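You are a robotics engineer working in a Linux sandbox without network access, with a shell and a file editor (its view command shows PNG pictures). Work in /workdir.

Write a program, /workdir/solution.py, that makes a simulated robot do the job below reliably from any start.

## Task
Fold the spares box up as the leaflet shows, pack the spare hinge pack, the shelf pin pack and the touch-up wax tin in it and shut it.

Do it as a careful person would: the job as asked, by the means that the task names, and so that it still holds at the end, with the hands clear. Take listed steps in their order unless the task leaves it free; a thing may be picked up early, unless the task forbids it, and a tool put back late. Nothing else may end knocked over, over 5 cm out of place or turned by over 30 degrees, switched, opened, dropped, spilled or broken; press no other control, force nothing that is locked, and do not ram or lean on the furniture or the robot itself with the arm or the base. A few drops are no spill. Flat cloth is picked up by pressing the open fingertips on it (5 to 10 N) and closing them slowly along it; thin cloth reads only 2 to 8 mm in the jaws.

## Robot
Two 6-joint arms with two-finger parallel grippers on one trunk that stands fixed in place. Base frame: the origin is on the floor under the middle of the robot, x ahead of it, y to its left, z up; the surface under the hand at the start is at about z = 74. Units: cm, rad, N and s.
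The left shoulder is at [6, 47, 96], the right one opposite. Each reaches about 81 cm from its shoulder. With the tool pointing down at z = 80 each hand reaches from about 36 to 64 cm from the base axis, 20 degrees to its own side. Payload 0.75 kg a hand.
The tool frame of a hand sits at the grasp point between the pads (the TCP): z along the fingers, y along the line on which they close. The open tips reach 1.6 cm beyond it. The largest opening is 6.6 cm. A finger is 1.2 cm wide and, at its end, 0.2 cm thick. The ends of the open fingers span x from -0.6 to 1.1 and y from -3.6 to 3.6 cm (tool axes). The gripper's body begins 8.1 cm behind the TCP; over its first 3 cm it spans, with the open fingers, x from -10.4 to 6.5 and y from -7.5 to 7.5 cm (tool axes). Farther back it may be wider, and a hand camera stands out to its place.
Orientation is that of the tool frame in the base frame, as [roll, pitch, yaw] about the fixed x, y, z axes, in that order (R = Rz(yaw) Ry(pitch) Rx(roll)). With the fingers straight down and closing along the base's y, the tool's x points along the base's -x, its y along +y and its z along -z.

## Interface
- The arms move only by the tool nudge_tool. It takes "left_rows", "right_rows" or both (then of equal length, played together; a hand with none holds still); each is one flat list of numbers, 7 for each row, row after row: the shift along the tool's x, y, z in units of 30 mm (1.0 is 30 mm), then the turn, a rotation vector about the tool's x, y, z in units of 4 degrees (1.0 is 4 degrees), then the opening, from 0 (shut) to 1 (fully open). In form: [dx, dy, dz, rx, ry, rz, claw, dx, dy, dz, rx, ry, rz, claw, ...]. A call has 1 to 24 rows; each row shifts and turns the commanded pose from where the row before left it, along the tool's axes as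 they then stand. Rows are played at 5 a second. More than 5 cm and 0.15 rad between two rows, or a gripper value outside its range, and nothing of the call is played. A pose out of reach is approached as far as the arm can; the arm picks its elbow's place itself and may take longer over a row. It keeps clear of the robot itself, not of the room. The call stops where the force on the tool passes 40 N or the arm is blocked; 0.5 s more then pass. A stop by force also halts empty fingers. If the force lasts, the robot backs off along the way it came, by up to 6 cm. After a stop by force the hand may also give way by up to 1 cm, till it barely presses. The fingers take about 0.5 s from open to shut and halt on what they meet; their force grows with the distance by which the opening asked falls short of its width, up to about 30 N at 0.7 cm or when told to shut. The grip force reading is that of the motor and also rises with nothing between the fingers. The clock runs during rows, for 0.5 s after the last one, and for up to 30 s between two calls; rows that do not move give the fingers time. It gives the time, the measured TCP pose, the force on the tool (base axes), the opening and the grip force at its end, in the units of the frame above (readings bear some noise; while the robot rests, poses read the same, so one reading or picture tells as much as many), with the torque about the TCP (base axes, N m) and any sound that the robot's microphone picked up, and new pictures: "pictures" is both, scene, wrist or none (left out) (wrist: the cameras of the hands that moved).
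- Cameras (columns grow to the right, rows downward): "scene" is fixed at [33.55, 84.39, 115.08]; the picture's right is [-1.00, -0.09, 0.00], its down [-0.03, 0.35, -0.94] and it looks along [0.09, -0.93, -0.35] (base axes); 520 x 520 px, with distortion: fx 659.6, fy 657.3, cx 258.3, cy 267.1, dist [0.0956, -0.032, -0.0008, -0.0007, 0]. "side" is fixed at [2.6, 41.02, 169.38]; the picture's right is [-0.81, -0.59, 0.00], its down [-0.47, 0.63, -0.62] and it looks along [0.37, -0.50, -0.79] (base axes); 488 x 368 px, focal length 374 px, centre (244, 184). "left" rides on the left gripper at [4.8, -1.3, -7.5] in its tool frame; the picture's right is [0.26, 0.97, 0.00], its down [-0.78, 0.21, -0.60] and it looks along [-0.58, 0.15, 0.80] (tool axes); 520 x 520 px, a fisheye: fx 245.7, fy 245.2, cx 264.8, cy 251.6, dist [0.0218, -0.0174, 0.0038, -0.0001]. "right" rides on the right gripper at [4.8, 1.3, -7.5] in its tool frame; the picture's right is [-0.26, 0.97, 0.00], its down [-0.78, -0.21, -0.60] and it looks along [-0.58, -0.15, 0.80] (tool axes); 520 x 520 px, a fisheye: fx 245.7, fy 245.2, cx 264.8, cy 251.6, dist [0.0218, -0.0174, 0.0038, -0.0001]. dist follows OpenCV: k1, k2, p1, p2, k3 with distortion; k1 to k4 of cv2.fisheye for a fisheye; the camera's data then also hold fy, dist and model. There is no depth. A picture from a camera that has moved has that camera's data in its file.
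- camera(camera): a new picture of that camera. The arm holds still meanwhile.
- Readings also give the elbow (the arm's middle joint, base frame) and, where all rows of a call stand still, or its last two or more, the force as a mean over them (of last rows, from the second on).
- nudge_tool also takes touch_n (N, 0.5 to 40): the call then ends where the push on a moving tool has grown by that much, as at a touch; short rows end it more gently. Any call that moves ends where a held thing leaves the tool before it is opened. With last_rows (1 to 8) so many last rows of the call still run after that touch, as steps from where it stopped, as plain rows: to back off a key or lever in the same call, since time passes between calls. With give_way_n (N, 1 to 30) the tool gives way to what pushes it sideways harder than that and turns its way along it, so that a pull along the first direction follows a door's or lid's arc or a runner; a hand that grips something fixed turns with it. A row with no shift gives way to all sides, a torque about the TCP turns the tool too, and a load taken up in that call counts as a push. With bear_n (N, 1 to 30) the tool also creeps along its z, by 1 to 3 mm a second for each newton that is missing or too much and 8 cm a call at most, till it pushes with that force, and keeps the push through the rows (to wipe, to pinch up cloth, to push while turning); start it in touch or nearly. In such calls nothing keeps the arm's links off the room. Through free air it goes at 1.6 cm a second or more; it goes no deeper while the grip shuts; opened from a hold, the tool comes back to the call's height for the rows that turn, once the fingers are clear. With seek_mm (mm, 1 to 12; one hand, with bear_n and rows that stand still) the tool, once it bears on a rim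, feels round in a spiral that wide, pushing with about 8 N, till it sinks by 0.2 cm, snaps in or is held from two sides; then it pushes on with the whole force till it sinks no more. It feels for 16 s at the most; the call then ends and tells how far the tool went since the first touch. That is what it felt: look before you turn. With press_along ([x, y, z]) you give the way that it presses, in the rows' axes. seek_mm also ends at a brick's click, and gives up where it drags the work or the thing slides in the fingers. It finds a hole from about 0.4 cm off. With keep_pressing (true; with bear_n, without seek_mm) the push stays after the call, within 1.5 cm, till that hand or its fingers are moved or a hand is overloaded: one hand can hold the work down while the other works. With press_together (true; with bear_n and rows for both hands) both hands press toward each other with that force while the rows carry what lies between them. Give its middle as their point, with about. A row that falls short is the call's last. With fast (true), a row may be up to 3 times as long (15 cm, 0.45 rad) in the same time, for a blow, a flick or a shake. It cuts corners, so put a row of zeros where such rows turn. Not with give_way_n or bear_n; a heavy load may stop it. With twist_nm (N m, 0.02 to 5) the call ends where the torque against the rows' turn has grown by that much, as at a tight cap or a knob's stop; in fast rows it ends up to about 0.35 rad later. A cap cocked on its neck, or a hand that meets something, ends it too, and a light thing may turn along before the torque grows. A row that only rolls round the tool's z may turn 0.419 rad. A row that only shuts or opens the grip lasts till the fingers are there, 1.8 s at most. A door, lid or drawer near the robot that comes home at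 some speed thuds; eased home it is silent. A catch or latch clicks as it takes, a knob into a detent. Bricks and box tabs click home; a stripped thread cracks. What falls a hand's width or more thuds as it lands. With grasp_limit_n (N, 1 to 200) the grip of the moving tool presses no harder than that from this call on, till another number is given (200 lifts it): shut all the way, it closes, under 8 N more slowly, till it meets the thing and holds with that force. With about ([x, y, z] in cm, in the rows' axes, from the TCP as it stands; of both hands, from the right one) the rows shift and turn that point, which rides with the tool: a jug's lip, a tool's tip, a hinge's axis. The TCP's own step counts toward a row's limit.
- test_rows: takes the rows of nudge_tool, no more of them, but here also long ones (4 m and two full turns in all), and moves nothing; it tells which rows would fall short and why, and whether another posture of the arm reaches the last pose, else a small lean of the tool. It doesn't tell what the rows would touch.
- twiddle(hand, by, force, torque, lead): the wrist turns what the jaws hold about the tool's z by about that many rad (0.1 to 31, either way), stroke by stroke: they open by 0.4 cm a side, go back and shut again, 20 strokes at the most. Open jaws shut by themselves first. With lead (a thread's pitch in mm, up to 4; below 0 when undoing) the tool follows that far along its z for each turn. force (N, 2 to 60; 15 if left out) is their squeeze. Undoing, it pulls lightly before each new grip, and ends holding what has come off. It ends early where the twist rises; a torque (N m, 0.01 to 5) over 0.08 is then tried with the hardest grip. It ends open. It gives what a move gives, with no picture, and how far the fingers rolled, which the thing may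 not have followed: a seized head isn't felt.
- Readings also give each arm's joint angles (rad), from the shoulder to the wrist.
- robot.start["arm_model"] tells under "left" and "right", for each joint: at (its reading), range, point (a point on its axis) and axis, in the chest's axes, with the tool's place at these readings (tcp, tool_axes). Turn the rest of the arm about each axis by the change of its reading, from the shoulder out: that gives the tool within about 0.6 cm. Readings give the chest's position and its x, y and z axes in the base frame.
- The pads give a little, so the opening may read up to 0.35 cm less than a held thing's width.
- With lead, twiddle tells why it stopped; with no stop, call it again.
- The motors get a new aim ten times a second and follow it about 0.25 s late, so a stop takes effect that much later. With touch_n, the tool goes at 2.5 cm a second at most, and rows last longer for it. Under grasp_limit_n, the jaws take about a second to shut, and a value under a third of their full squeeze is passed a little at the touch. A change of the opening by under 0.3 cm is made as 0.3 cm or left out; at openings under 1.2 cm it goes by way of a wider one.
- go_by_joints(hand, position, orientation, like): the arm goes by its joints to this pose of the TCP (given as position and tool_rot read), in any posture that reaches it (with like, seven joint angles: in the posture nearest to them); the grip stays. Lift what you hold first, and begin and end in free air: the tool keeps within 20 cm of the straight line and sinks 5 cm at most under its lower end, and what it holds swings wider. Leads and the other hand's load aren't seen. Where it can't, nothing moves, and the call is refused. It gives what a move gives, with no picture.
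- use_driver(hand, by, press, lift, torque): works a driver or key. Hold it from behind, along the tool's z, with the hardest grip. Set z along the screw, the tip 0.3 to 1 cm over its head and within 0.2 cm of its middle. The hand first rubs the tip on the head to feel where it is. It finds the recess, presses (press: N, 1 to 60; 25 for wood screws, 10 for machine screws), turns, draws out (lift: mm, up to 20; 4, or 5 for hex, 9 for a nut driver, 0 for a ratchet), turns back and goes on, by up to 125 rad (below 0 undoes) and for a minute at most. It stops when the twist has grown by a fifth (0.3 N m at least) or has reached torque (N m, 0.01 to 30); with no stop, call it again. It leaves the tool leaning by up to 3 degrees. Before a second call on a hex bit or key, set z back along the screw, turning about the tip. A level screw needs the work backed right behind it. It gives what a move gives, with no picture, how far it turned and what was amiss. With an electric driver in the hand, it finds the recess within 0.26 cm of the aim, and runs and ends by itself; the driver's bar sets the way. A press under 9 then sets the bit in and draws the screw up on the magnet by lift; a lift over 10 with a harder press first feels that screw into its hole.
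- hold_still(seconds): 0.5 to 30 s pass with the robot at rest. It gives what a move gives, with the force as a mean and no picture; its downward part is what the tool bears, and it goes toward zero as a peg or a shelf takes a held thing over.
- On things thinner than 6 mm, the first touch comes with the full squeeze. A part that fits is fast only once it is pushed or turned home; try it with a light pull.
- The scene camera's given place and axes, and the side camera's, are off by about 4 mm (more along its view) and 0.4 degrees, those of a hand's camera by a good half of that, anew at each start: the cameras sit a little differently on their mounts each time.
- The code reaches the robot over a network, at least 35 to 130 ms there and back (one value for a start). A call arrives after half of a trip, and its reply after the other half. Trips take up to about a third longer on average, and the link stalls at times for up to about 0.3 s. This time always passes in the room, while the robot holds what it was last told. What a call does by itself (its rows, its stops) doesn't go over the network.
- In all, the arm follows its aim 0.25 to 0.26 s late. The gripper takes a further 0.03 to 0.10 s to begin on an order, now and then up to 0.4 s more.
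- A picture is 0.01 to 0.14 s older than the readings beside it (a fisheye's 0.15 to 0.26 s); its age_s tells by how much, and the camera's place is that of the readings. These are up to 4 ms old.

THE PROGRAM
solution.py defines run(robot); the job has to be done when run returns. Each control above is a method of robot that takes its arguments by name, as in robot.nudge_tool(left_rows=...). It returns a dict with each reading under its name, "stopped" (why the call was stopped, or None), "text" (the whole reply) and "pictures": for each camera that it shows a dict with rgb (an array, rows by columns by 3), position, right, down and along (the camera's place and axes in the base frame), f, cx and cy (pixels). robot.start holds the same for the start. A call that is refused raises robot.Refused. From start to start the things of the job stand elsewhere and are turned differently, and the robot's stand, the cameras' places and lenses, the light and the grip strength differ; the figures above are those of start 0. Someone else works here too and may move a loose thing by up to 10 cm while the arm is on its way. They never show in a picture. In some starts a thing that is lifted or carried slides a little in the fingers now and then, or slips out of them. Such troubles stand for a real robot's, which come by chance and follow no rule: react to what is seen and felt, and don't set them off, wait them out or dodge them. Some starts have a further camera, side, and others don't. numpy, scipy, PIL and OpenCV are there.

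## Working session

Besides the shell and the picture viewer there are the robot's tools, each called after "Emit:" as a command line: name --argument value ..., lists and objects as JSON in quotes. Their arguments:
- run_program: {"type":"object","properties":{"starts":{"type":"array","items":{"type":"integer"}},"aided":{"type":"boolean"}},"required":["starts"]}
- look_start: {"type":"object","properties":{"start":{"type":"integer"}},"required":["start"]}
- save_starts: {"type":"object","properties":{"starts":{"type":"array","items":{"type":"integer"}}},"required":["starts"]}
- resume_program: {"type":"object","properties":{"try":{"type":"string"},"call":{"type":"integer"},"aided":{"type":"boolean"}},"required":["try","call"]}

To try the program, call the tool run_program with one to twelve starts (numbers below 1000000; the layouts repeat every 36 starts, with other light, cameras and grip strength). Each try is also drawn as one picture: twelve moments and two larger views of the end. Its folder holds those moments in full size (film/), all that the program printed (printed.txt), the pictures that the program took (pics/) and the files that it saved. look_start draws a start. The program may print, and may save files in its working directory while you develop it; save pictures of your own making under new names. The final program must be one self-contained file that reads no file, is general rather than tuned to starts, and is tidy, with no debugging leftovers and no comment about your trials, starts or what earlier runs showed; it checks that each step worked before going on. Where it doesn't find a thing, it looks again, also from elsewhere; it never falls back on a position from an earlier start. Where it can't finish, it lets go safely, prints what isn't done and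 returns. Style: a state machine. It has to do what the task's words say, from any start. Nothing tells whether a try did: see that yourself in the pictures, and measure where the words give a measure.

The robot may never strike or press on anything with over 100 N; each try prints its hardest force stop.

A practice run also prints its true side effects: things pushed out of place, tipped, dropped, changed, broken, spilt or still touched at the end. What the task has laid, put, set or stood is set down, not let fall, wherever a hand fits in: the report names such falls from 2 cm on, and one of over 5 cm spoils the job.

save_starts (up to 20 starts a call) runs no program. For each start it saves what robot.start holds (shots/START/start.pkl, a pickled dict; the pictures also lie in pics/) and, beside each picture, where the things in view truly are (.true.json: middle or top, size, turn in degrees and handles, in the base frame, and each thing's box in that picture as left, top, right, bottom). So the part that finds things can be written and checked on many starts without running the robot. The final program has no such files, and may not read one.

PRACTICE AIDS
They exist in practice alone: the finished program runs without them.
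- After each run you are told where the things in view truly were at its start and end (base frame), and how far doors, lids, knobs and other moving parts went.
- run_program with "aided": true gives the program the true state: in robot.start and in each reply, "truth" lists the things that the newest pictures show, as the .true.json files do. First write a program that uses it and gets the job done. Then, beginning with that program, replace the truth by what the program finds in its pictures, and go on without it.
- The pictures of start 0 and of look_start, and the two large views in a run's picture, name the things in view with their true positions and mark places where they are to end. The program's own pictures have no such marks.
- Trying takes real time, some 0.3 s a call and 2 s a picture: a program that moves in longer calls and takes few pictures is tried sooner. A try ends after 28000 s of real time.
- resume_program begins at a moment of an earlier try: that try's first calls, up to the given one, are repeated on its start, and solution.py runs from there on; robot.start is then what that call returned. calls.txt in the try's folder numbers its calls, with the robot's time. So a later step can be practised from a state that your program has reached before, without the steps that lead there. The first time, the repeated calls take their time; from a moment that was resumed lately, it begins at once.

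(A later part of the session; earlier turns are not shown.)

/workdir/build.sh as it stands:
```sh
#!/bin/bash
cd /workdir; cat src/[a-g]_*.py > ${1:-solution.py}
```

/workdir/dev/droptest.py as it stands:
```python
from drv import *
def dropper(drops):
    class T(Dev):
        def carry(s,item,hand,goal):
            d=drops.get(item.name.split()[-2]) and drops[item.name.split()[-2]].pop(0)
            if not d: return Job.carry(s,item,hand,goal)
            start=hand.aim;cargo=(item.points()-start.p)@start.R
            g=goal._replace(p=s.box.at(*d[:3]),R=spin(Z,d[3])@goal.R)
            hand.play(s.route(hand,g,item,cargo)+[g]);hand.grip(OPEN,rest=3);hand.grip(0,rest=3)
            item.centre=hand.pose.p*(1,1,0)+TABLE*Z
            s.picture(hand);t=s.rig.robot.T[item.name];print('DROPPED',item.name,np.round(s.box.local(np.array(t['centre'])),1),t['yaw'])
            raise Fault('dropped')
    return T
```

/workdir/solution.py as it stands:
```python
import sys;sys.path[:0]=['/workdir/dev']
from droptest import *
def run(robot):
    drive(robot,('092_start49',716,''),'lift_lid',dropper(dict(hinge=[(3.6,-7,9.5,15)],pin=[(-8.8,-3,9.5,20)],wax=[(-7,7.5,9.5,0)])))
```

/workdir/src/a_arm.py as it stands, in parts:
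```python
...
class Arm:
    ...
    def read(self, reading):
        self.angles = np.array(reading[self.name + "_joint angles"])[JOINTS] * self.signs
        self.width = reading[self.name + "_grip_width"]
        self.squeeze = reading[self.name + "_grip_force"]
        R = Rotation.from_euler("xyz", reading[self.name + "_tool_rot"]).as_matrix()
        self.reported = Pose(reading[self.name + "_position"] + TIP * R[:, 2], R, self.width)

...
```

```bash
cd /workdir && cat src/e_moves.py
```

```text
# ---------------------------------------------------------------------------------- moves
# Each move takes the box as last seen and a hand, and begins and ends in free air. `end` is -1 for
# the hand that works from the front wall's end of the box and 1 for the one at the lid's end.

def raised(pose, height):
    """The pose with its tips at this height over the table."""
    return pose._replace(p=np.array([*pose.p[:2], TABLE + height]))


def drawn_back(pose, by):
    return pose._replace(p=pose.p - by * pose.R[:, 2])


def press(box, hand, end, v, lean, force=18., u=0., z=CARD):
    """Puts the shut fingertips on the card and keeps pressing. It ends in touch."""
    pose = box.hand(u, v, z + .6 * sin(lean), (0, -end), lean)
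    pose = pose._replace(R=pose.R @ hand.easing(pose))
    hand.go(pose._replace(p=pose.p + 8 * Z))
    hand.go(pose._replace(p=pose.p + Z), step=1.5, rest=0)
    hand.go(pose, step=.3, rest=0)
    hand.bear(-force * Z)


def clamp(box, hand, end, u, v, lean):
    """Grips a standing side at its foot and keeps pressing it on the table. It ends in touch."""
    def at(height, w):
        return box.hand(9.65 * u, v, height + .6 * sin(lean), (0, -end), lean, w)

    hand.go(at(8, 4.5))
    hand.go(at(1.2, 4.5), step=1.5, rest=0)
    hand.go(at(.8, 4.5), at(.8, 0), grasp_limit_n=200)
    hand.go(at(CARD, 0), step=.3, rest=0)
    hand.bear(-16 * Z)


def let_go(hand):
    """Ends a press or a clamp."""
    hand.bear(0 * Z)
    if hand.width > .1:
        hand.grip(3)
    hand.shift(9 * Z, step=1.5, rest=0)


def waypoints(box, place):
    far = max(np.linalg.norm((place - box.place)[:2]) / 1.2, abs(place[2] - box.place[2]) / 3, 1)
    return [box.moved(box.place + t * (place - box.place)) for t in span(0, 1, 1 / far)]


def drag(box, hand, place, end, v, lean):
    """Shifts the flat blank under the fingertips; this can't turn it."""
    press(box, hand, end, v, lean, 10)
    way = np.array([*(place - box.place)[:2], 0])
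    hand.load = -10 * Z + 3 * unit(way)
    hand.shift(way, step=.7, rest=2)
    hand.bear(0 * Z)
    hand.shift(9 * Z, step=1.5, rest=0)


def slide(box, hand, place, u, v, camera, lean):
    """Takes a standing wall by its faces and slides the box to a place."""
    hand.go(box.hand(u, v, 9, camera, lean, 4.5))
    hand.go(box.hand(u, v, 3, camera, lean, 4.5), step=1.2, rest=0)
    hand.grip(0, rest=2, grasp_limit_n=200)
    hand.play([stop.hand(u, v, 3, camera, lean) for stop in waypoints(box, place)], rest=2)
    hand.grip(3.5)
    hand.shift(6 * Z, step=1.5, rest=0)


def prise(box, hand, name, camera, along, dip, top):
    """Pins the card beside a crease with one finger, and prises the panel up with the other.

    Rolled back by `dip` degrees, the hand has one tip on the card and the other on the table;
    from there it rolls on to `top`. The jaws close only a little, in case the card slips out.
    Near its shoulder the arm is stiffer, and is asked for less.
    """
    cut, rest = Section(box, name, camera, along), box[name]
    edge = cut.length * cos(rest) + CARD / 2 * sin(rest)
    above = cut.hand(cut.at(1.5, 8), 0, OPEN)
    hand.go(above)
    hand.go(*(cut.hand(cut.at(edge + .55, z), -6, OPEN, 1) for z in (8, 1.5)), step=1.2, rest=0)
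    hand.go(cut.hand(cut.at(edge + .55, .7), -6, OPEN, 1), step=.4)
    hand.settle(cut.out, .2)
    hand.go(*(cut.hand(cut.at(edge + x, z), -6, OPEN, 1) for x, z in ((.55, -.1), (-.2, 0))), step=.25, rest=2)
    pivot = cut.at((hand.pose.p - cut.origin) @ cut.out - OPEN / 2, .2)
    hand.relax()
    hand.load = -np.interp(np.linalg.norm((pivot - hand.shoulder)[:2]), (25, 35, 46), (14, 22, 28)) * Z
    pinch = [cut.hand(pivot, roll, OPEN - .1, -1)._replace(w=w) for roll, w in
             ((-dip, 6.2), (-dip, 6.2), (.4 - dip, 5.8), (.9 - dip, 5.8), (0, 5.4), (2, 5.4))]
    hand.play([cut.hand(pivot, -dip, OPEN, -1)] * 5 + pinch, rest=0, grasp_limit_n=10)
    w = hand.width
    least = w - .5 - top / 24
    hand.play([cut.hand(pivot + .15 * sin(roll) * Z, roll, w, -1)._replace(w=least) for roll in span(2, top, 4.2)])
    if hand.width > least + .2 and hand.squeeze > 1.5:
        hand.play([cut.hand(pivot, roll, w, -1)._replace(w=hand.width - .6) for roll in span(top, .36 * top, 6)],
                  rest=0)
        hand.relax()
        hand.play([hand.aim] * 2 + [hand.aim._replace(w=OPEN)] * 2, rest=0)
    hand.relax()
    hand.shift(2 * Z, step=.6, rest=0)
    hand.go(above, step=1.5, rest=0)


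def fold_over(box, hand, name, camera, along, lean, top, dwell):
    """Leads a raised panel over with one pad, far past upright, since the card springs back."""
    cut, rest, w = Section(box, name, camera, along), box[name], 6.5
    R, radius = box.hand(0, 0, 0, camera, lean).R, cut.length - 1.3

    def at(angle, clear=0.):
        x, z = radius * cos(angle), CARD / 2 + radius * sin(angle) - CARD / 2 * cos(angle)
        if angle <= 90:
            x = cut.length * cos(angle)
            z = max(.7, cut.length * sin(angle) - np.interp(angle, (30, 90), (2, 1.2)))
        return Pose(cut.at(x + CARD / 2 * sin(angle) + clear - w / 2, z), R, w)

    hand.go(raised(at(rest, .9), 8))
    hand.go(at(rest, .9), step=1.2, rest=0)
    hand.go(at(rest), step=.4, rest=0)
    hand.play([at(angle) for angle in span(rest, 95, 5)], rest=0)
    hand.load = 5 * cut.way(205)
    hand.play([at(angle) for angle in span(95, top - 12, 5)], rest=0)
    hand.load = 4 * cut.way(top + 90)
    hand.play([at(angle) for angle in span(top - 12, top, 3)], rest=2)
    hand.settle(cut.way(top + 90), .15, 0)
    hand.wait(dwell)
    hand.relax()
    hand.play([at(angle) for angle in span(top, min(75, top - 70), 7)], rest=0)
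    hand.go(raised(hand.aim, 8), rest=0)


def sweep_ear(box, hand, name, lean, top):
    """Sweeps an ear of a standing side into the box with the back of the shut fingers."""
    u, v = np.sign(PANELS[name].crease[:2])

    def at(angle):
        clear = 1.15 * abs(cos(angle)) + 1.2 * abs(sin(angle)) + CARD / 2
        return box.hand(u * (9.65 - 3.8 * sin(angle) + clear * cos(angle)),
                        v * (8.32 + 3.8 * cos(angle) + clear * sin(angle)), 3.3, (0, -v), lean)

    angle = box[name] - 20
    hand.go(raised(at(angle), 8))
    hand.go(at(angle), step=1.2, rest=0)
    for goal in (max(100, angle + 10), top):
        hand.load = 3 * box.way(-u * cos(goal - 15), -v * sin(goal - 15))
        hand.play([at(a) for a in span(angle, goal, 6)])
        angle = goal
    hand.wait(15)
    hand.relax()
    hand.play([at(a) for a in span(top, 60, 8)], rest=0)
    hand.go(raised(hand.aim, 8), rest=0)


def wall_section(box):
    """The front wall's crease, its points at a radius and angle, and where the inner wall ends."""
    cut = Section(box, "front wall", (-1, 0))
    _, v, z = box.local(box.folded(np.array([[0, -19.55, CARD / 2]])))[0]
    return cut, lambda radius, angle: cut.at(0, CARD / 2) + radius * cut.way(angle), (-8.65 - v, z)


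def lift_front_wall(box, hand):
    """Takes the raised inner wall by its faces and swings the front wall up by it."""
    cut, arc, _ = wall_section(box)

    def at(angle, w, clear=0.):
        slope = np.interp(angle, (0, 75), (50, 100))
        return cut.hand(arc(6, angle) + (3.1 + clear) * cut.way(slope), slope - 90, w)

    hand.go(at(0, OPEN, 6))
    hand.go(at(0, OPEN), step=.8, rest=0)
    hand.go(at(0, 0), rest=4, grasp_limit_n=200)
    hand.play([at(angle, 0) for angle in span(0, 75, 4)])
    hand.wait(2)
    hand.play([at(angle, 0) for angle in span(75, 40, 5)], rest=0)
    hand.go(at(40, 5), at(40, 5, 4), step=1., rest=0)


def break_wall_top(box, hand):
    """Grips the wall deep by its faces and rolls the wrist, which breaks its stiff top crease."""
    cut, arc, (x, z) = wall_section(box)
    slowly = dict(step=.7, angle=4, rest=0, grasp_limit_n=200)
    hand.go(cut.hand(cut.at(x + .1, z + 2), -20, 5))
    hand.go(*(cut.hand(arc(4.6, a), roll, w) for a, roll, w in
              ((42, -20, 4), (42, -20, 2), (45, -20, 0), (45, -19, 0))), **slowly)
    hand.go(cut.hand(arc(4.8, 35), 0), cut.hand(arc(5, 25), 20), **slowly)
    hand.load = -3 * Z
    hand.go(cut.hand(arc(5.1, 17), 35), cut.hand(arc(5.1, 15), 48), **slowly)
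    hand.wait(8)
    hand.relax()
    hand.go(cut.hand(arc(5.3, 26), 15), cut.hand(arc(5.5, 28), 15, 5), **slowly)
    hand.go(cut.hand(cut.at(7.2, 2.2), 0, OPEN, 1), cut.hand(cut.at(7.2, 10), 0, OPEN, 1), step=1., rest=0)


def roll_wall_over(box, hand):
    """Leads the front wall up with the outer finger and the inner wall down with the inner one.

    The inner wall's end has to scrape over the floor, so a weak grip is helped by jiggling.
    Gives the thickness to which the walls were squeezed.
    """
    cut, arc, _ = wall_section(box)
    slowly = dict(step=.7, angle=4, rest=0, grasp_limit_n=200)

    def lead(angle):
        return cut.hand(arc(4.7, angle) + CARD / 2 * cut.way(angle - 90),
                        np.interp(angle, (30, 85), (-25, -40)), OPEN, 1)

    first = max(25, box["front wall"] - 15)
    if first == 25:
        hand.go(cut.hand(cut.at(7.2, 10), 0, OPEN, 1))
        hand.go(cut.hand(cut.at(7.2, 2.2), 0, OPEN, 1), cut.hand(cut.at(6, 1.8), -25, OPEN, 1), **slowly)
    else:
        hand.go(drawn_back(lead(first), 8))
    hand.go(*map(lead, np.linspace(first, 88, 5)), **slowly)
    for x, z, roll, w, less, load in ((.2, 4.8, -40, 4.2, 0, 0), (.14, 4.8, -20, 3.8, 0, 0),
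                                      (.14, 4.6, 0, 3.4, .1, 2), (.2, 2.5, 0, 3.3, 0, 2), (.2, .75, 0, 3.3, 0, 0),
                                      (.14, .75, 0, 2.4, .3, 0), (.14, .75, 0, 1, 1, 0)):
        hand.load = -load * Z
        hand.go(cut.hand(cut.at(x, z), roll, w, 1)._replace(w=w - less), **slowly)
    hand.grip(0, rest=3)
    for _ in range(8):
        if hand.width > 1:
            hand.go(raised(hand.aim, 1.7), hand.aim, step=.3, rest=2)
    thickness = hand.width
    hand.grip(max(2.5, thickness + .8))
    hand.shift(8 * Z, step=1., rest=0)
    return thickness


def lock_wall(box, hand, height, roll):
    """Squeezes the doubled wall and rocks it, so that its tabs click into their slots."""
    cut = Section(box, "front wall", (-1, 0))
    hand.go(cut.hand(cut.at(-.35, 9), 0, 5))
    hand.go(cut.hand(cut.at(-.35, height), 0, 5), step=1., rest=0)
    hand.play([hand.aim._replace(w=w) for w in (3, 2, 1.3, .7, 0)], rest=3, grasp_limit_n=200)
    hand.go(cut.hand(hand.aim.p, roll), angle=2, rest=2)
    hand.go(cut.hand(hand.aim.p, 0), angle=2)
    hand.grip(3)
    hand.shift(7 * Z, step=1.2, rest=0)


def lid_section(box):
    """The back wall's crease, and where the lid ends as a radius and an angle about it."""
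    _, v, z = box.local(box.folded(np.array([[0, 30.2, CARD / 2]])))[0] - (0, 8.65, CARD / 2)
    return Section(box, "back wall", (-1, 0)), np.hypot(v, z), np.degrees(np.arctan2(z, v))


def on_flap_faces(cut, radius, angle, slope, w=0., out=2.2):
    """The jaws across the flap, which leaves the lid's end (at a radius and angle) at a slope."""
    return cut.hand(cut.at(0, CARD / 2) + radius * cut.way(angle) + out * cut.way(slope), slope - 90, w)


def take_flap(box, hand, slope):
    """Grips the flap by its faces. It ends in touch."""
    def at(w, out):
        return on_flap_faces(*lid_section(box), slope, w, out)

    hand.go(at(OPEN, 9))
    hand.go(at(OPEN, 3.1), step=.8)
    hand.go(at(1.5, 3.1), rest=3, grasp_limit_n=200)
    hand.go(at(1.5, 2.2), step=.4)
    hand.grip(0, rest=3)


def raise_back_wall(box, hand):
    """Stands the back wall and the lid up, then lays them back so that the lid can be worked."""
    cut, first = lid_section(box)[0], max(50, box["flap"])
    take_flap(box, hand, first)
    arc = [on_flap_faces(cut, 21.62, angle, np.interp(angle, (0, 92), (first, 80)))
           for angle in np.linspace(0, 92, 32)]
    hand.play(arc, rest=2)
    hand.wait(2)
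    hand.play(arc[::-1])
    hand.wait(15)
    hand.go(*(on_flap_faces(cut, 21.62, 0, first, 3, out) for out in (2.2, 8)), step=1., rest=0)


def crease_lid(box, hand):
    """Lifts the lid off the pinned back wall, so that it stays far enough up to get under it."""
    cut, rest, flap = Section(box, "lid", (-1, 0)), box["lid"], box["flap"]
    take_flap(box, hand, rest + flap)

    def at(angle, w=0., out=2.2):
        return on_flap_faces(cut, 16.32, angle, min(angle + flap, 112), w, out)

    hand.play([at(angle) for angle in span(rest, 58, 3)])
    hand.wait(8)
    hand.play([at(angle) for angle in span(58, 25, 4)])
    hand.go(at(25, 5), at(25, 5, 8), rest=0)


def stand_lid_up(box, hand):
    """Gets under the lid's end and swings it upright."""
    cut, radius, rest = lid_section(box)
    x, z = max(radius * cos(rest), 17), np.clip(radius * sin(rest) - 2.5, .45, 4)
    lean, first, reach = min(62, 46 + 5 * z), np.degrees(np.arctan2(z, x - 1)), np.hypot(z, x - 1)

    def at(angle):
        r = np.interp(angle, (first, first + 12, 65), (reach, reach - 2, 14))
        return cut.hand(cut.at(0, CARD / 2) + r * cut.way(angle) + .2 * cut.way(angle - 90),
                        -np.interp(angle, (first, first + 12, 50, 90), (lean, 66, 66, 50)))

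    hand.go(cut.hand(cut.at(x + 3.5, z + 10), -lean))
    hand.go(cut.hand(cut.at(x + 3.5, z), -lean), cut.hand(cut.at(x - 1, z), -lean), step=1.2)
    hand.play([at(angle) for angle in span(first, 89, 3)], rest=2)


def astride_fold(box, gap):
    """Open jaws on the fold between back wall and lid, with the lid `gap` degrees from shut.

    The upper finger brings the lid down, and the back wall up with it. The lower one passes the
    fold well outside, then closes in to keep the back wall upright.
    """
    cut = lid_section(box)[0]
    fold = cut.at(0, CARD / 2) + 5.3 * cut.way(min(90, 123 - gap))
    lean = np.interp(gap, (0, 10, 20, 36, 50), (30, 32, 36.5, 46, 42))
    return cut.hand(fold + 5 * cut.way(180 - gap) + CARD / 2 * cut.way(90 - gap), -lean,
                    np.interp(gap, (28, 36), (5.95, 6.5)), -1)


def lid_gap(box):
    """By how many degrees the lid is short of level."""
    return 180 - box["back wall"] - box["lid"]


def bring_lid_over(box, hand, gap):
    """Brings the lid over till it is `gap` degrees from shut. It ends in touch."""
    astride = astride_fold(box, 68)
    stand_lid_up(box, hand)
    hand.go(Pose(astride.p - OPEN / 2 * lid_section(box)[0].way(-42), astride.R, 0), astride, step=1.)
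    hand.play([astride_fold(box, g) for g in span(68, gap, 2.5)], rest=3)


def on_flap(box, gap, flap, radius):
    """Shut fingers with their upper corner on the flap, at a radius from its crease."""
    cut = lid_section(box)[0]
    p = cut.at(0, 5.44) + 16.32 * cut.way(180 - gap) + radius * cut.way(180 - gap + flap)
    p = p + CARD / 2 * cut.way(90 - gap + flap) - box.way(0, .4, .4)
    return box.hand(*box.local(p), (0, 1), 45)


def press_home(box, hand, deeper=0.):
    """Presses the lid's end down flush with the walls, and holds it there till the creases take it."""
    def at(z):
        return box.hand(0, -5.8, z + .6 * sin(30), (0, 1), 30)

    hand.go(at(14))
    hand.go(at(9), step=1.5, rest=0)
    hand.go(at(5.45 - deeper), step=.4)
    hand.settle(Z, .15)
    hand.wait(20)
    hand.relax()
    hand.go(at(14), step=1.2, rest=0)


def tuck_reach(box, hand):
    """The poses that the hand at the front needs for tucking the flap in."""
    hand.go(*(on_flap(box, *pose) for pose in ((28, 20, 4), (26, 108, 3.1), (10, 108, 1.6))))
```

```bash
cd /workdir && ./build.sh && python3 -m py_compile solution.py && awk 'length>120{print FILENAME": "FNR": "length}' src/*.py; python3 - <<'E'
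import ast,re
s=open('/workdir/solution.py').read();t=ast.parse(s)
names=[n.name for n in ast.walk(t) if isinstance(n,(ast.FunctionDef,ast.ClassDef))]+[x.id for n in t.body if isinstance(n,ast.Assign) for tg in n.targets for x in ast.walk(tg) if isinstance(x,ast.Name)]+[a.asname or a.name for n in t.body if isinstance(n,(ast.Import,ast.ImportFrom)) for a in n.names]
print([n for n in set(names) if len(re.findall(r'\b'+n+r'\b',s))<2])
E
grep -n "#" solution.py | grep -v "# ----" | cut -c1-150 | wc -l; cp solution.py cand_095.py
```

```text
['run', '__getitem__']
34
```

Emit:
run_program --starts '[84,85,86,87,88,89,90,91,92,93,94,95]'

```text
start 84: the program ran to its end; ended at 1977 s after 898 calls; force stops 1, the hardest at 40 N; side effects: none; picture: runs/095_start84/film.png
truly, at the start (base frame, cm): spares box middle [36.3, -12.0, 74.1], turned 1.0 degrees; spare hinge pack middle [52.5, -31.2, 75.2], turned 58.0 degrees; spares box inside top [36.3, -11.8, 74.3], turned 1.0 degrees; shelf pin pack middle [34.6, -37.8, 75.1], turned -33.0 degrees; touch-up wax tin middle [53.0, 34.8, 75.2], turned -87.0 degrees; spares box back wall middle [36.1, -0.6, 74.1], turned to -0.0 degrees (shut 90.0, open 0.0); spares box lid middle [35.8, 10.1, 74.1], turned to 0.0 degrees (shut 90.0, open 0.0); spares box left back ear middle [23.8, -1.0, 74.1], turned to 0.0 degrees (shut 90.0, open 0.0); spares box left lid wing middle [24.6, 10.2, 74.1], turned to 0.0 degrees (shut 90.0, open 0.0); spares box right back ear middle [48.4, -0.4, 74.1], turned to 0.0 degrees (shut 90.0, open 0.0); spares box right lid wing middle [47.1, 10.7, 74.1], turned to 0.0 degrees (shut 90.0, open 0.0); spares box lid flap middle [35.6, 20.5, 74.1], turned to 0.0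 degrees (shut 90.0, open 0.0); spares box inner wall middle [36.7, -29.2, 74.1], turned to -0.0 degrees (shut 90.0, open 0.0); spares box left side middle [24.0, -12.3, 74.1], turned to 0.0 degrees (shut 90.0, open 0.0); spares box wall top middle [36.7, -26.3, 74.1], turned to -0.0 degrees (shut 90.0, open 0.0); spares box right side middle [48.6, -11.7, 74.1], turned to 0.0 degrees (shut 90.0, open 0.0)
truly, at the end (base frame, cm): spares box middle [37.4, -4.9, 74.1], turned 0.0 degrees; spare hinge pack middle [40.9, -4.9, 75.5], turned 89.0 degrees; spares box inside top [37.4, -4.8, 74.3], turned 0.0 degrees; shelf pin pack middle [33.5, -8.3, 75.4], turned 90.0 degrees; touch-up wax tin middle [33.5, -1.1, 75.5], turned -149.0 degrees; spares box wall top middle [37.4, -13.3, 79.5], turned to 83.0 degrees (shut 90.0, open 0.0); spares box left front ear middle [30.6, -13.3, 76.8], turned to 89.6 degrees (shut 90.0, open 0.0); spares box front wall middle [37.4, -13.6, 76.8], turned to 89.5 degrees (shut 90.0, open 0.0); spares box inner wall middle [37.4, -12.9, 76.9], turned to 96.1 degrees (shut 90.0, open 0.0); spares box lid flap middle [37.4, -12.4, 76.7], turned to 85.8 degrees (shut 90.0, open 0.0); spares box left side middle [27.7, -4.9, 76.8], turned to 89.6 degrees (shut 90.0, open 0.0); spares box left lid wing middle [28.2, -4.5, 77.1], turned to 92.2 degrees (shut 90.0, open 0.0); spares box lid middle [37.4, -4.2, 79.2], turned to 94.0 degrees (shut 90.0, open 0.0); spares box left back ear middle [30.6, 3.4, 76.8], turned to 89.5 degrees (shut 90.0, open 0.0); spares box back wall middle [37.4, 3.8, 76.8], turned to 87.8 degrees (shut 90.0, open 0.0); spares box right back ear middle [44.1, 3.4, 76.8], turned to 89.5 degrees (shut 90.0, open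 0.0)
truly, parts that move: spares box back wall turns from 90 (shut) to 0 (open) degrees: -0 at the start, -0.6 to 90.5 on the way, 87.8 at the end; spares box lid turns from 90 (shut) to 0 (open) degrees: 0 at the start, -1.7 to 94 on the way, 94 at the end; spares box left back ear turns from 90 (shut) to 0 (open) degrees: 0 at the start, -56.3 to 145.9 on the way, 89.5 at the end; spares box left lid wing turns from 90 (shut) to 0 (open) degrees: 0 at the start, 0 to 155.2 on the way, 92.2 at the end; spares box right back ear turns from 90 (shut) to 0 (open) degrees: 0 at the start, -41.2 to 146 on the way, 89.5 at the end; spares box right lid wing turns from 90 (shut) to 0 (open) degrees: 0 at the start, 0 to 155.6 on the way, 92.3 at the end; spares box lid flap turns from 90 (shut) to 0 (open) degrees: 0 at the start, -12.8 to 128.2 on the way, 85.8 at the end; spares box inner wall turns from 90 (shut) to 0 (open) degrees: -0 at the start, -0 to 109.6 on the way, 96.1 at the end
back_wall: stopped in row 1 (right hand): the force on the tool passed its limit at 40 N (the readings are from after the stop); the commanded pose is now the measured one

start 85: the program ran to its end; ended at 2099 s after 1024 calls; force stops 1, the hardest at 40 N; side effects: none; picture: runs/095_start85/film.png
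truly, at the start (base frame, cm): spares box middle [43.3, -8.9, 74.1], turned 15.0 degrees; spare hinge pack middle [54.2, -34.3, 75.2], turned 38.0 degrees; spares box inside top [43.2, -8.7, 74.3], turned 15.0 degrees; shelf pin pack middle [30.1, -32.2, 75.1], turned 115.0 degrees; touch-up wax tin middle [41.2, 35.4, 75.2], turned 143.0 degrees; spares box lid middle [37.5, 12.5, 74.1], turned to 0.0 degrees (shut 90.0, open 0.0); spares box back wall middle [40.3, 2.0, 74.1], turned to -0.0 degrees (shut 90.0, open 0.0); spares box left lid wing middle [26.6, 9.9, 74.1], turned to 0.0 degrees (shut 90.0, open 0.0); spares box left back ear middle [28.5, -1.2, 74.1], turned to 0.0 degrees (shut 90.0, open 0.0); spares box lid flap middle [34.8, 22.5, 74.1], turned to 0.0 degrees (shut 90.0, open 0.0); spares box right lid wing middle [48.3, 15.7, 74.1], turned to 0.0 degrees (shut 90.0, open 0.0); spares box right back ear middle [52.2, 5.2, 74.1], turned to 0.0 degrees (shut 90.0, open 0.0); spares box left side middle [31.4, -12.1, 74.1], turned to 0.0 degrees (shut 90.0, open 0.0); spares box left front ear middle [34.3, -23.0, 74.1], turned to -0.0 degrees (shut 90.0, open 0.0); spares box right side middle [55.2, -5.7, 74.1], turned to 0.0 degrees (shut 90.0, open 0.0); spares box front wall middle [46.2, -19.8, 74.1], turned to -0.0 degrees (shut 90.0, open 0.0)
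truly, at the end (base frame, cm): spares box middle [38.8, -4.5, 74.1], turned 0.0 degrees; spare hinge pack middle [42.2, -4.4, 75.5], turned 91.0 degrees; spares box inside top [38.8, -4.3, 74.3], turned 0.0 degrees; shelf pin pack middle [34.9, -7.9, 75.4], turned 89.0 degrees; touch-up wax tin middle [34.8, -1.2, 75.5], turned 57.0 degrees; spares box wall top middle [38.8, -12.9, 79.5], turned to 82.3 degrees (shut 90.0, open 0.0); spares box left front ear middle [32.0, -12.9, 76.8], turned to 89.6 degrees (shut 90.0, open 0.0); spares box front wall middle [38.8, -13.2, 76.8], turned to 89.5 degrees (shut 90.0, open 0.0); spares box inner wall middle [38.8, -12.5, 76.9], turned to 96.9 degrees (shut 90.0, open 0.0); spares box lid flap middle [38.8, -12.0, 76.9], turned to 86.2 degrees (shut 90.0, open 0.0); spares box left side middle [29.1, -4.5, 76.8], turned to 89.8 degrees (shut 90.0, open 0.0); spares box left lid wing middle [29.7, -4.1, 77.2], turned to 93.5 degrees (shut 90.0, open 0.0); spares box lid middle [38.8, -3.8, 79.3], turned to 93.6 degrees (shut 90.0, open 0.0); spares box left back ear middle [32.0, 3.8, 76.8], turned to 89.5 degrees (shut 90.0, open 0.0); spares box back wall middle [38.7, 4.3, 76.8], turned to 87.7 degrees (shut 90.0, open 0.0); spares box right back ear middle [45.5, 3.8, 76.8], turned to 89.5 degrees (shut 90.0, open 0.0)
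truly, parts that move: spares box lid turns from 90 (shut) to 0 (open) degrees: 0 at the start, -1.5 to 93.6 on the way, 93.6 at the end; spares box back wall turns from 90 (shut) to 0 (open) degrees: -0 at the start, -0.4 to 90.5 on the way, 87.7 at the end; spares box left lid wing turns from 90 (shut) to 0 (open) degrees: 0 at the start, 0 to 157.3 on the way, 93.5 at the end; spares box left back ear turns from 90 (shut) to 0 (open) degrees: 0 at the start, -60.2 to 147.6 on the way, 89.5 at the end; spares box lid flap turns from 90 (shut) to 0 (open) degrees: 0 at the start, -12.7 to 128.7 on the way, 86.2 at the end; spares box right lid wing turns from 90 (shut) to 0 (open) degrees: 0 at the start, 0 to 157.9 on the way, 93.5 at the end; spares box right back ear turns from 90 (shut) to 0 (open) degrees: 0 at the start, -28.3 to 145.6 on the way, 89.5 at the end; spares box left side turns from 90 (shut) to 0 (open) degrees: 0 at the start, 0 to 155.2 on the way, 89.8 at the end
sides: the box won't go where there is room
sides: stopped in row 4 (right hand): the force on the tool passed its limit at 40 N (the readings are from after the stop); the commanded pose is now the measured one

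start 86: the program ran to its end; ended at 791 s after 331 calls; force stops 0; side effects: none; picture: runs/095_start86/film.png
truly, at the start (base frame, cm): spares box middle [29.4, -15.1, 74.1], turned -12.0 degrees; spare hinge pack middle [31.3, -45.2, 75.2], turned -39.0 degrees; spares box inside top [29.4, -14.9, 74.3], turned -12.0 degrees; shelf pin pack middle [44.6, -35.2, 75.1], turned -19.0 degrees; touch-up wax tin middle [27.9, 33.7, 75.2], turned -158.0 degrees; spares box back wall middle [31.7, -4.0, 74.1], turned to -0.0 degrees (shut 90.0, open 0.0); spares box left back ear middle [19.6, -1.6, 74.1], turned to 0.0 degrees (shut 90.0, open 0.0); spares box lid middle [33.9, 6.6, 74.1], turned to 0.0 degrees (shut 90.0, open 0.0); spares box left lid wing middle [22.9, 9.2, 74.1], turned to 0.0 degrees (shut 90.0, open 0.0); spares box left side middle [17.3, -12.6, 74.1], turned to 0.0 degrees (shut 90.0, open 0.0); spares box right back ear middle [43.7, -6.5, 74.1], turned to 0.0 degrees (shut 90.0, open 0.0); spares box right lid wing middle [45.0, 4.6, 74.1], turned to 0.0 degrees (shut 90.0, open 0.0); spares box inner wall middle [25.9, -32.0, 74.1], turned to -0.0 degrees (shut 90.0, open 0.0); spares box lid flap middle [36.0, 16.7, 74.1], turned to 0.0 degrees (shut 90.0, open 0.0); spares box wall top middle [26.5, -29.1, 74.1], turned to -0.0 degrees (shut 90.0, open 0.0); spares box right side middle [41.5, -17.6, 74.1], turned to 0.0 degrees (shut 90.0, open 0.0)
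truly, at the end (base frame, cm): spares box middle [39.5, -7.1, 74.1], turned 5.0 degrees; spare hinge pack middle [31.3, -45.2, 75.2], turned -39.0 degrees; spares box inside top [39.4, -6.9, 74.3], turned 5.0 degrees; shelf pin pack middle [44.6, -35.2, 75.1], turned -19.0 degrees; touch-up wax tin middle [27.9, 33.7, 75.2], turned -158.0 degrees; spares box lid flap middle [36.5, 25.2, 74.2], turned to 0.1 degrees (shut 90.0, open 0.0); spares box left front ear middle [28.8, -19.4, 75.8], turned to 0.2 degrees (shut 90.0, open 0.0); spares box inner wall middle [41.0, -24.3, 74.2], turned to -0.0 degrees (shut 90.0, open 0.0); spares box wall top middle [40.8, -21.4, 74.2], turned to -0.0 degrees (shut 90.0, open 0.0); spares box front wall middle [40.5, -18.4, 74.2], turned to 0.1 degrees (shut 90.0, open 0.0); spares box left lid wing middle [26.2, 14.2, 74.2], turned to 0.1 degrees (shut 90.0, open 0.0); spares box lid middle [37.4, 14.9, 74.2], turned to -0.0 degrees (shut 90.0, open 0.0); spares box right front ear middle [50.9, -17.3, 76.8], turned to -16.1 degrees (shut 90.0, open 0.0); spares box left side middle [27.8, -8.2, 75.8], turned to 39.0 degrees (shut 90.0, open 0.0); spares box right lid wing middle [48.6, 16.3, 74.2], turned to 0.0 degrees (shut 90.0, open 0.0); spares box left back ear middle [26.8, 3.0, 75.8], turned to 0.2 degrees (shut 90.0, open 0.0)
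truly, parts that move: spares box back wall turns from 90 (shut) to 0 (open) degrees: -0 at the start, -0 to 0.1 on the way, 0 at the end; spares box left back ear turns from 90 (shut) to 0 (open) degrees: 0 at the start, 0 to 0.2 on the way, 0.2 at the end; spares box lid turns from 90 (shut) to 0 (open) degrees: 0 at the start, -0.1 to 0 on the way, -0 at the end; spares box left lid wing turns from 90 (shut) to 0 (open) degrees: 0 at the start, 0 to 0.1 on the way, 0.1 at the end; spares box left side turns from 90 (shut) to 0 (open) degrees: 0 at the start, 0 to 80.3 on the way, 39 at the end; spares box right back ear turns from 90 (shut) to 0 (open) degrees: 0 at the start, -55.3 to 0.1 on the way, -29.1 at the end; spares box right lid wing turns from 90 (shut) to 0 (open) degrees: 0 at the start, 0 to 0.1 on the way, 0 at the end; spares box inner wall turns from 90 (shut) to 0 (open) degrees: -0 at the start, -0 to -0 on the way, -0 at the end
sides: the box has been moved
sides: the box has been moved
sides: the box has been moved
sides: the box has been moved
sides: the box has been moved
sides: the box has been moved
Not done: sides, crease inner wall, ears, front wall, back wall, lid flaps, pack, lift lid, shut, tuck, check

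start 87: the program ran to its end; ended at 1995 s after 941 calls; force stops 1, the hardest at 40 N; side effects: none; picture: runs/095_start87/film.png
truly, at the start (base frame, cm): spares box middle [41.2, -15.9, 74.1], turned 25.0 degrees; spare hinge pack middle [54.2, -40.2, 75.2], turned -63.0 degrees; spares box inside top [41.1, -15.7, 74.3], turned 25.0 degrees; shelf pin pack middle [30.0, -42.4, 75.1], turned 71.0 degrees; touch-up wax tin middle [48.4, 27.5, 75.2], turned 35.0 degrees; spares box lid middle [32.0, 4.2, 74.1], turned to 0.0 degrees (shut 90.0, open 0.0); spares box back wall middle [36.5, -5.6, 74.1], turned to -0.0 degrees (shut 90.0, open 0.0); spares box right lid wing middle [42.0, 9.3, 74.1], turned to 0.0 degrees (shut 90.0, open 0.0); spares box right back ear middle [47.7, -0.5, 74.1], turned to 0.0 degrees (shut 90.0, open 0.0); spares box left lid wing middle [21.6, -0.1, 74.1], turned to 0.0 degrees (shut 90.0, open 0.0); spares box left back ear middle [25.3, -10.8, 74.1], turned to 0.0 degrees (shut 90.0, open 0.0); spares box left front ear middle [34.7, -31.2, 74.1], turned to -0.0 degrees (shut 90.0, open 0.0); spares box lid flap middle [27.6, 13.7, 74.1], turned to 0.0 degrees (shut 90.0, open 0.0); spares box inner wall middle [48.4, -31.5, 74.1], turned to -0.0 degrees (shut 90.0, open 0.0); spares box wall top middle [47.2, -28.9, 74.1], turned to -0.0 degrees (shut 90.0, open 0.0); spares box right side middle [52.4, -10.7, 74.1], turned to 0.0 degrees (shut 90.0, open 0.0)
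truly, at the end (base frame, cm): spares box middle [38.2, -6.7, 74.1], turned 4.0 degrees; spare hinge pack middle [41.8, -6.6, 75.5], turned 95.0 degrees; spares box inside top [38.2, -6.5, 74.3], turned 4.0 degrees; shelf pin pack middle [34.5, -10.4, 75.4], turned 95.0 degrees; touch-up wax tin middle [33.9, -3.2, 75.5], turned -87.0 degrees; spares box wall top middle [38.8, -15.0, 79.5], turned to 80.1 degrees (shut 90.0, open 0.0); spares box left front ear middle [32.1, -15.5, 76.8], turned to 89.6 degrees (shut 90.0, open 0.0); spares box front wall middle [38.8, -15.3, 76.8], turned to 89.6 degrees (shut 90.0, open 0.0); spares box inner wall middle [38.8, -14.6, 77.0], turned to 99.0 degrees (shut 90.0, open 0.0); spares box lid flap middle [38.7, -14.1, 76.7], turned to 85.8 degrees (shut 90.0, open 0.0); spares box left side middle [28.5, -7.4, 76.8], turned to 89.6 degrees (shut 90.0, open 0.0); spares box left lid wing middle [29.1, -6.9, 77.1], turned to 93.6 degrees (shut 90.0, open 0.0); spares box lid middle [38.1, -5.9, 79.2], turned to 94.0 degrees (shut 90.0, open 0.0); spares box right lid wing middle [47.1, -5.6, 77.1], turned to 95.5 degrees (shut 90.0, open 0.0); spares box right side middle [47.8, -5.9, 76.8], turned to 89.6 degrees (shut 90.0, open 0.0); spares box back wall middle [37.5, 2.1, 76.8], turned to 87.7 degrees (shut 90.0, open 0.0)
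truly, parts that move: spares box lid turns from 90 (shut) to 0 (open) degrees: 0 at the start, -1.7 to 94 on the way, 94 at the end; spares box back wall turns from 90 (shut) to 0 (open) degrees: -0 at the start, -0.8 to 90.5 on the way, 87.7 at the end; spares box right lid wing turns from 90 (shut) to 0 (open) degrees: 0 at the start, 0 to 160.8 on the way, 95.5 at the end; spares box right back ear turns from 90 (shut) to 0 (open) degrees: 0 at the start, -25.7 to 145.1 on the way, 89.5 at the end; spares box left lid wing turns from 90 (shut) to 0 (open) degrees: 0 at the start, 0 to 157.1 on the way, 93.6 at the end; spares box left back ear turns from 90 (shut) to 0 (open) degrees: 0 at the start, -51.5 to 148.1 on the way, 89.5 at the end; spares box left front ear turns from 90 (shut) to 0 (open) degrees: -0 at the start, -51.5 to 142.8 on the way, 89.6 at the end; spares box lid flap turns from 90 (shut) to 0 (open) degrees: 0 at the start, -11.5 to 125.7 on the way, 85.8 at the end
lid_flaps: stopped in row 4 (left hand): the force on the tool passed its limit at 40 N (the readings are from after the stop); the commanded pose is now the measured one

start 88: the program ran to its end; ended at 2068 s after 967 calls; force stops 0; side effects: none; picture: runs/095_start88/film.png
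truly, at the start (base frame, cm): spares box middle [37.0, -13.6, 74.1], turned -10.0 degrees; spare hinge pack middle [35.1, -39.8, 75.2], turned 116.0 degrees; spares box inside top [37.0, -13.4, 74.3], turned -10.0 degrees; shelf pin pack middle [52.8, -31.7, 75.1], turned 153.0 degrees; touch-up wax tin middle [32.9, 26.7, 75.2], turned -63.0 degrees; spares box back wall middle [39.0, -2.4, 74.1], turned to -0.0 degrees (shut 90.0, open 0.0); spares box left back ear middle [26.9, -0.3, 74.1], turned to 0.0 degrees (shut 90.0, open 0.0); spares box lid middle [41.0, 8.2, 74.1], turned to 0.0 degrees (shut 90.0, open 0.0); spares box left lid wing middle [30.0, 10.6, 74.1], turned to 0.0 degrees (shut 90.0, open 0.0); spares box inner wall middle [33.9, -30.5, 74.1], turned to -0.0 degrees (shut 90.0, open 0.0); spares box wall top middle [34.4, -27.7, 74.1], turned to -0.0 degrees (shut 90.0, open 0.0); spares box left side middle [24.9, -11.3, 74.1], turned to 0.0 degrees (shut 90.0, open 0.0); spares box front wall middle [35.0, -24.7, 74.1], turned to -0.0 degrees (shut 90.0, open 0.0); spares box right back ear middle [51.1, -4.7, 74.1], turned to 0.0 degrees (shut 90.0, open 0.0); spares box right lid wing middle [52.1, 6.5, 74.1], turned to 0.0 degrees (shut 90.0, open 0.0); spares box left front ear middle [22.9, -22.4, 74.1], turned to -0.0 degrees (shut 90.0, open 0.0)
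truly, at the end (base frame, cm): spares box middle [38.2, -4.4, 74.1], turned 1.0 degrees; spare hinge pack middle [41.9, -4.3, 75.5], turned -89.0 degrees; spares box inside top [38.2, -4.3, 74.3], turned 1.0 degrees; shelf pin pack middle [34.5, -7.9, 75.4], turned -88.0 degrees; touch-up wax tin middle [34.4, -0.6, 75.5], turned -159.0 degrees; spares box wall top middle [38.3, -12.8, 79.5], turned to 82.8 degrees (shut 90.0, open 0.0); spares box left front ear middle [31.6, -12.9, 76.8], turned to 89.6 degrees (shut 90.0, open 0.0); spares box front wall middle [38.3, -13.1, 76.8], turned to 89.5 degrees (shut 90.0, open 0.0); spares box inner wall middle [38.3, -12.4, 76.9], turned to 96.4 degrees (shut 90.0, open 0.0); spares box lid flap middle [38.3, -11.9, 76.8], turned to 86.1 degrees (shut 90.0, open 0.0); spares box right front ear middle [45.0, -12.7, 76.8], turned to 89.6 degrees (shut 90.0, open 0.0); spares box left side middle [28.5, -4.5, 76.8], turned to 89.5 degrees (shut 90.0, open 0.0); spares box left lid wing middle [29.0, -4.1, 77.2], turned to 90.4 degrees (shut 90.0, open 0.0); spares box lid middle [38.2, -3.7, 79.2], turned to 93.7 degrees (shut 90.0, open 0.0); spares box left back ear middle [31.4, 3.8, 76.8], turned to 89.5 degrees (shut 90.0, open 0.0); spares box back wall middle [38.1, 4.3, 76.8], turned to 87.7 degrees (shut 90.0, open 0.0)
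truly, parts that move: spares box back wall turns from 90 (shut) to 0 (open) degrees: -0 at the start, -0.5 to 90.5 on the way, 87.7 at the end; spares box left back ear turns from 90 (shut) to 0 (open) degrees: 0 at the start, -66.6 to 141 on the way, 89.5 at the end; spares box lid turns from 90 (shut) to 0 (open) degrees: 0 at the start, -1.5 to 93.7 on the way, 93.7 at the end; spares box left lid wing turns from 90 (shut) to 0 (open) degrees: 0 at the start, 0 to 151.8 on the way, 90.4 at the end; spares box inner wall turns from 90 (shut) to 0 (open) degrees: -0 at the start, -0 to 109.7 on the way, 96.4 at the end; spares box wall top turns from 90 (shut) to 0 (open) degrees: -0 at the start, -0 to 104.7 on the way, 82.8 at the end; spares box left side turns from 90 (shut) to 0 (open) degrees: 0 at the start, 0 to 157.2 on the way, 89.5 at the end; spares box front wall turns from 90 (shut) to 0 (open) degrees: -0 at the start, -0.7 to 90.1 on the way, 89.5 at the end
pack: stopped in row 7 (right hand): the held thing left the tool; the commanded pose is now the measured one

start 89: the program ran to its end; ended at 1992 s after 931 calls; force stops 1, the hardest at 40 N; side effects: none; picture: runs/095_start89/film.png
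truly, at the start (base frame, cm): spares box middle [41.3, -3.6, 74.1], turned -9.0 degrees; spare hinge pack middle [61.0, -34.5, 75.2], turned -5.0 degrees; spares box inside top [41.3, -3.5, 74.3], turned -9.0 degrees; shelf pin pack middle [45.0, -40.3, 75.1], turned -68.0 degrees; touch-up wax tin middle [36.6, 37.4, 75.2], turned -105.0 degrees; spares box inner wall middle [38.5, -20.7, 74.1], turned to -0.0 degrees (shut 90.0, open 0.0); spares box wall top middle [39.0, -17.8, 74.1], turned to -0.0 degrees (shut 90.0, open 0.0); spares box front wall middle [39.5, -14.8, 74.1], turned to -0.0 degrees (shut 90.0, open 0.0); spares box left front ear middle [27.4, -12.8, 74.1], turned to -0.0 degrees (shut 90.0, open 0.0); spares box left back ear middle [30.9, 9.4, 74.1], turned to 0.0 degrees (shut 90.0, open 0.0); spares box left side middle [29.1, -1.7, 74.1], turned to 0.0 degrees (shut 90.0, open 0.0); spares box right front ear middle [51.6, -16.7, 74.1], turned to -0.0 degrees (shut 90.0, open 0.0); spares box back wall middle [43.1, 7.5, 74.1], turned to -0.0 degrees (shut 90.0, open 0.0); spares box left lid wing middle [33.7, 20.3, 74.1], turned to 0.0 degrees (shut 90.0, open 0.0); spares box right side middle [53.4, -5.6, 74.1], turned to 0.0 degrees (shut 90.0, open 0.0); spares box lid middle [44.8, 18.2, 74.1], turned to 0.0 degrees (shut 90.0, open 0.0)
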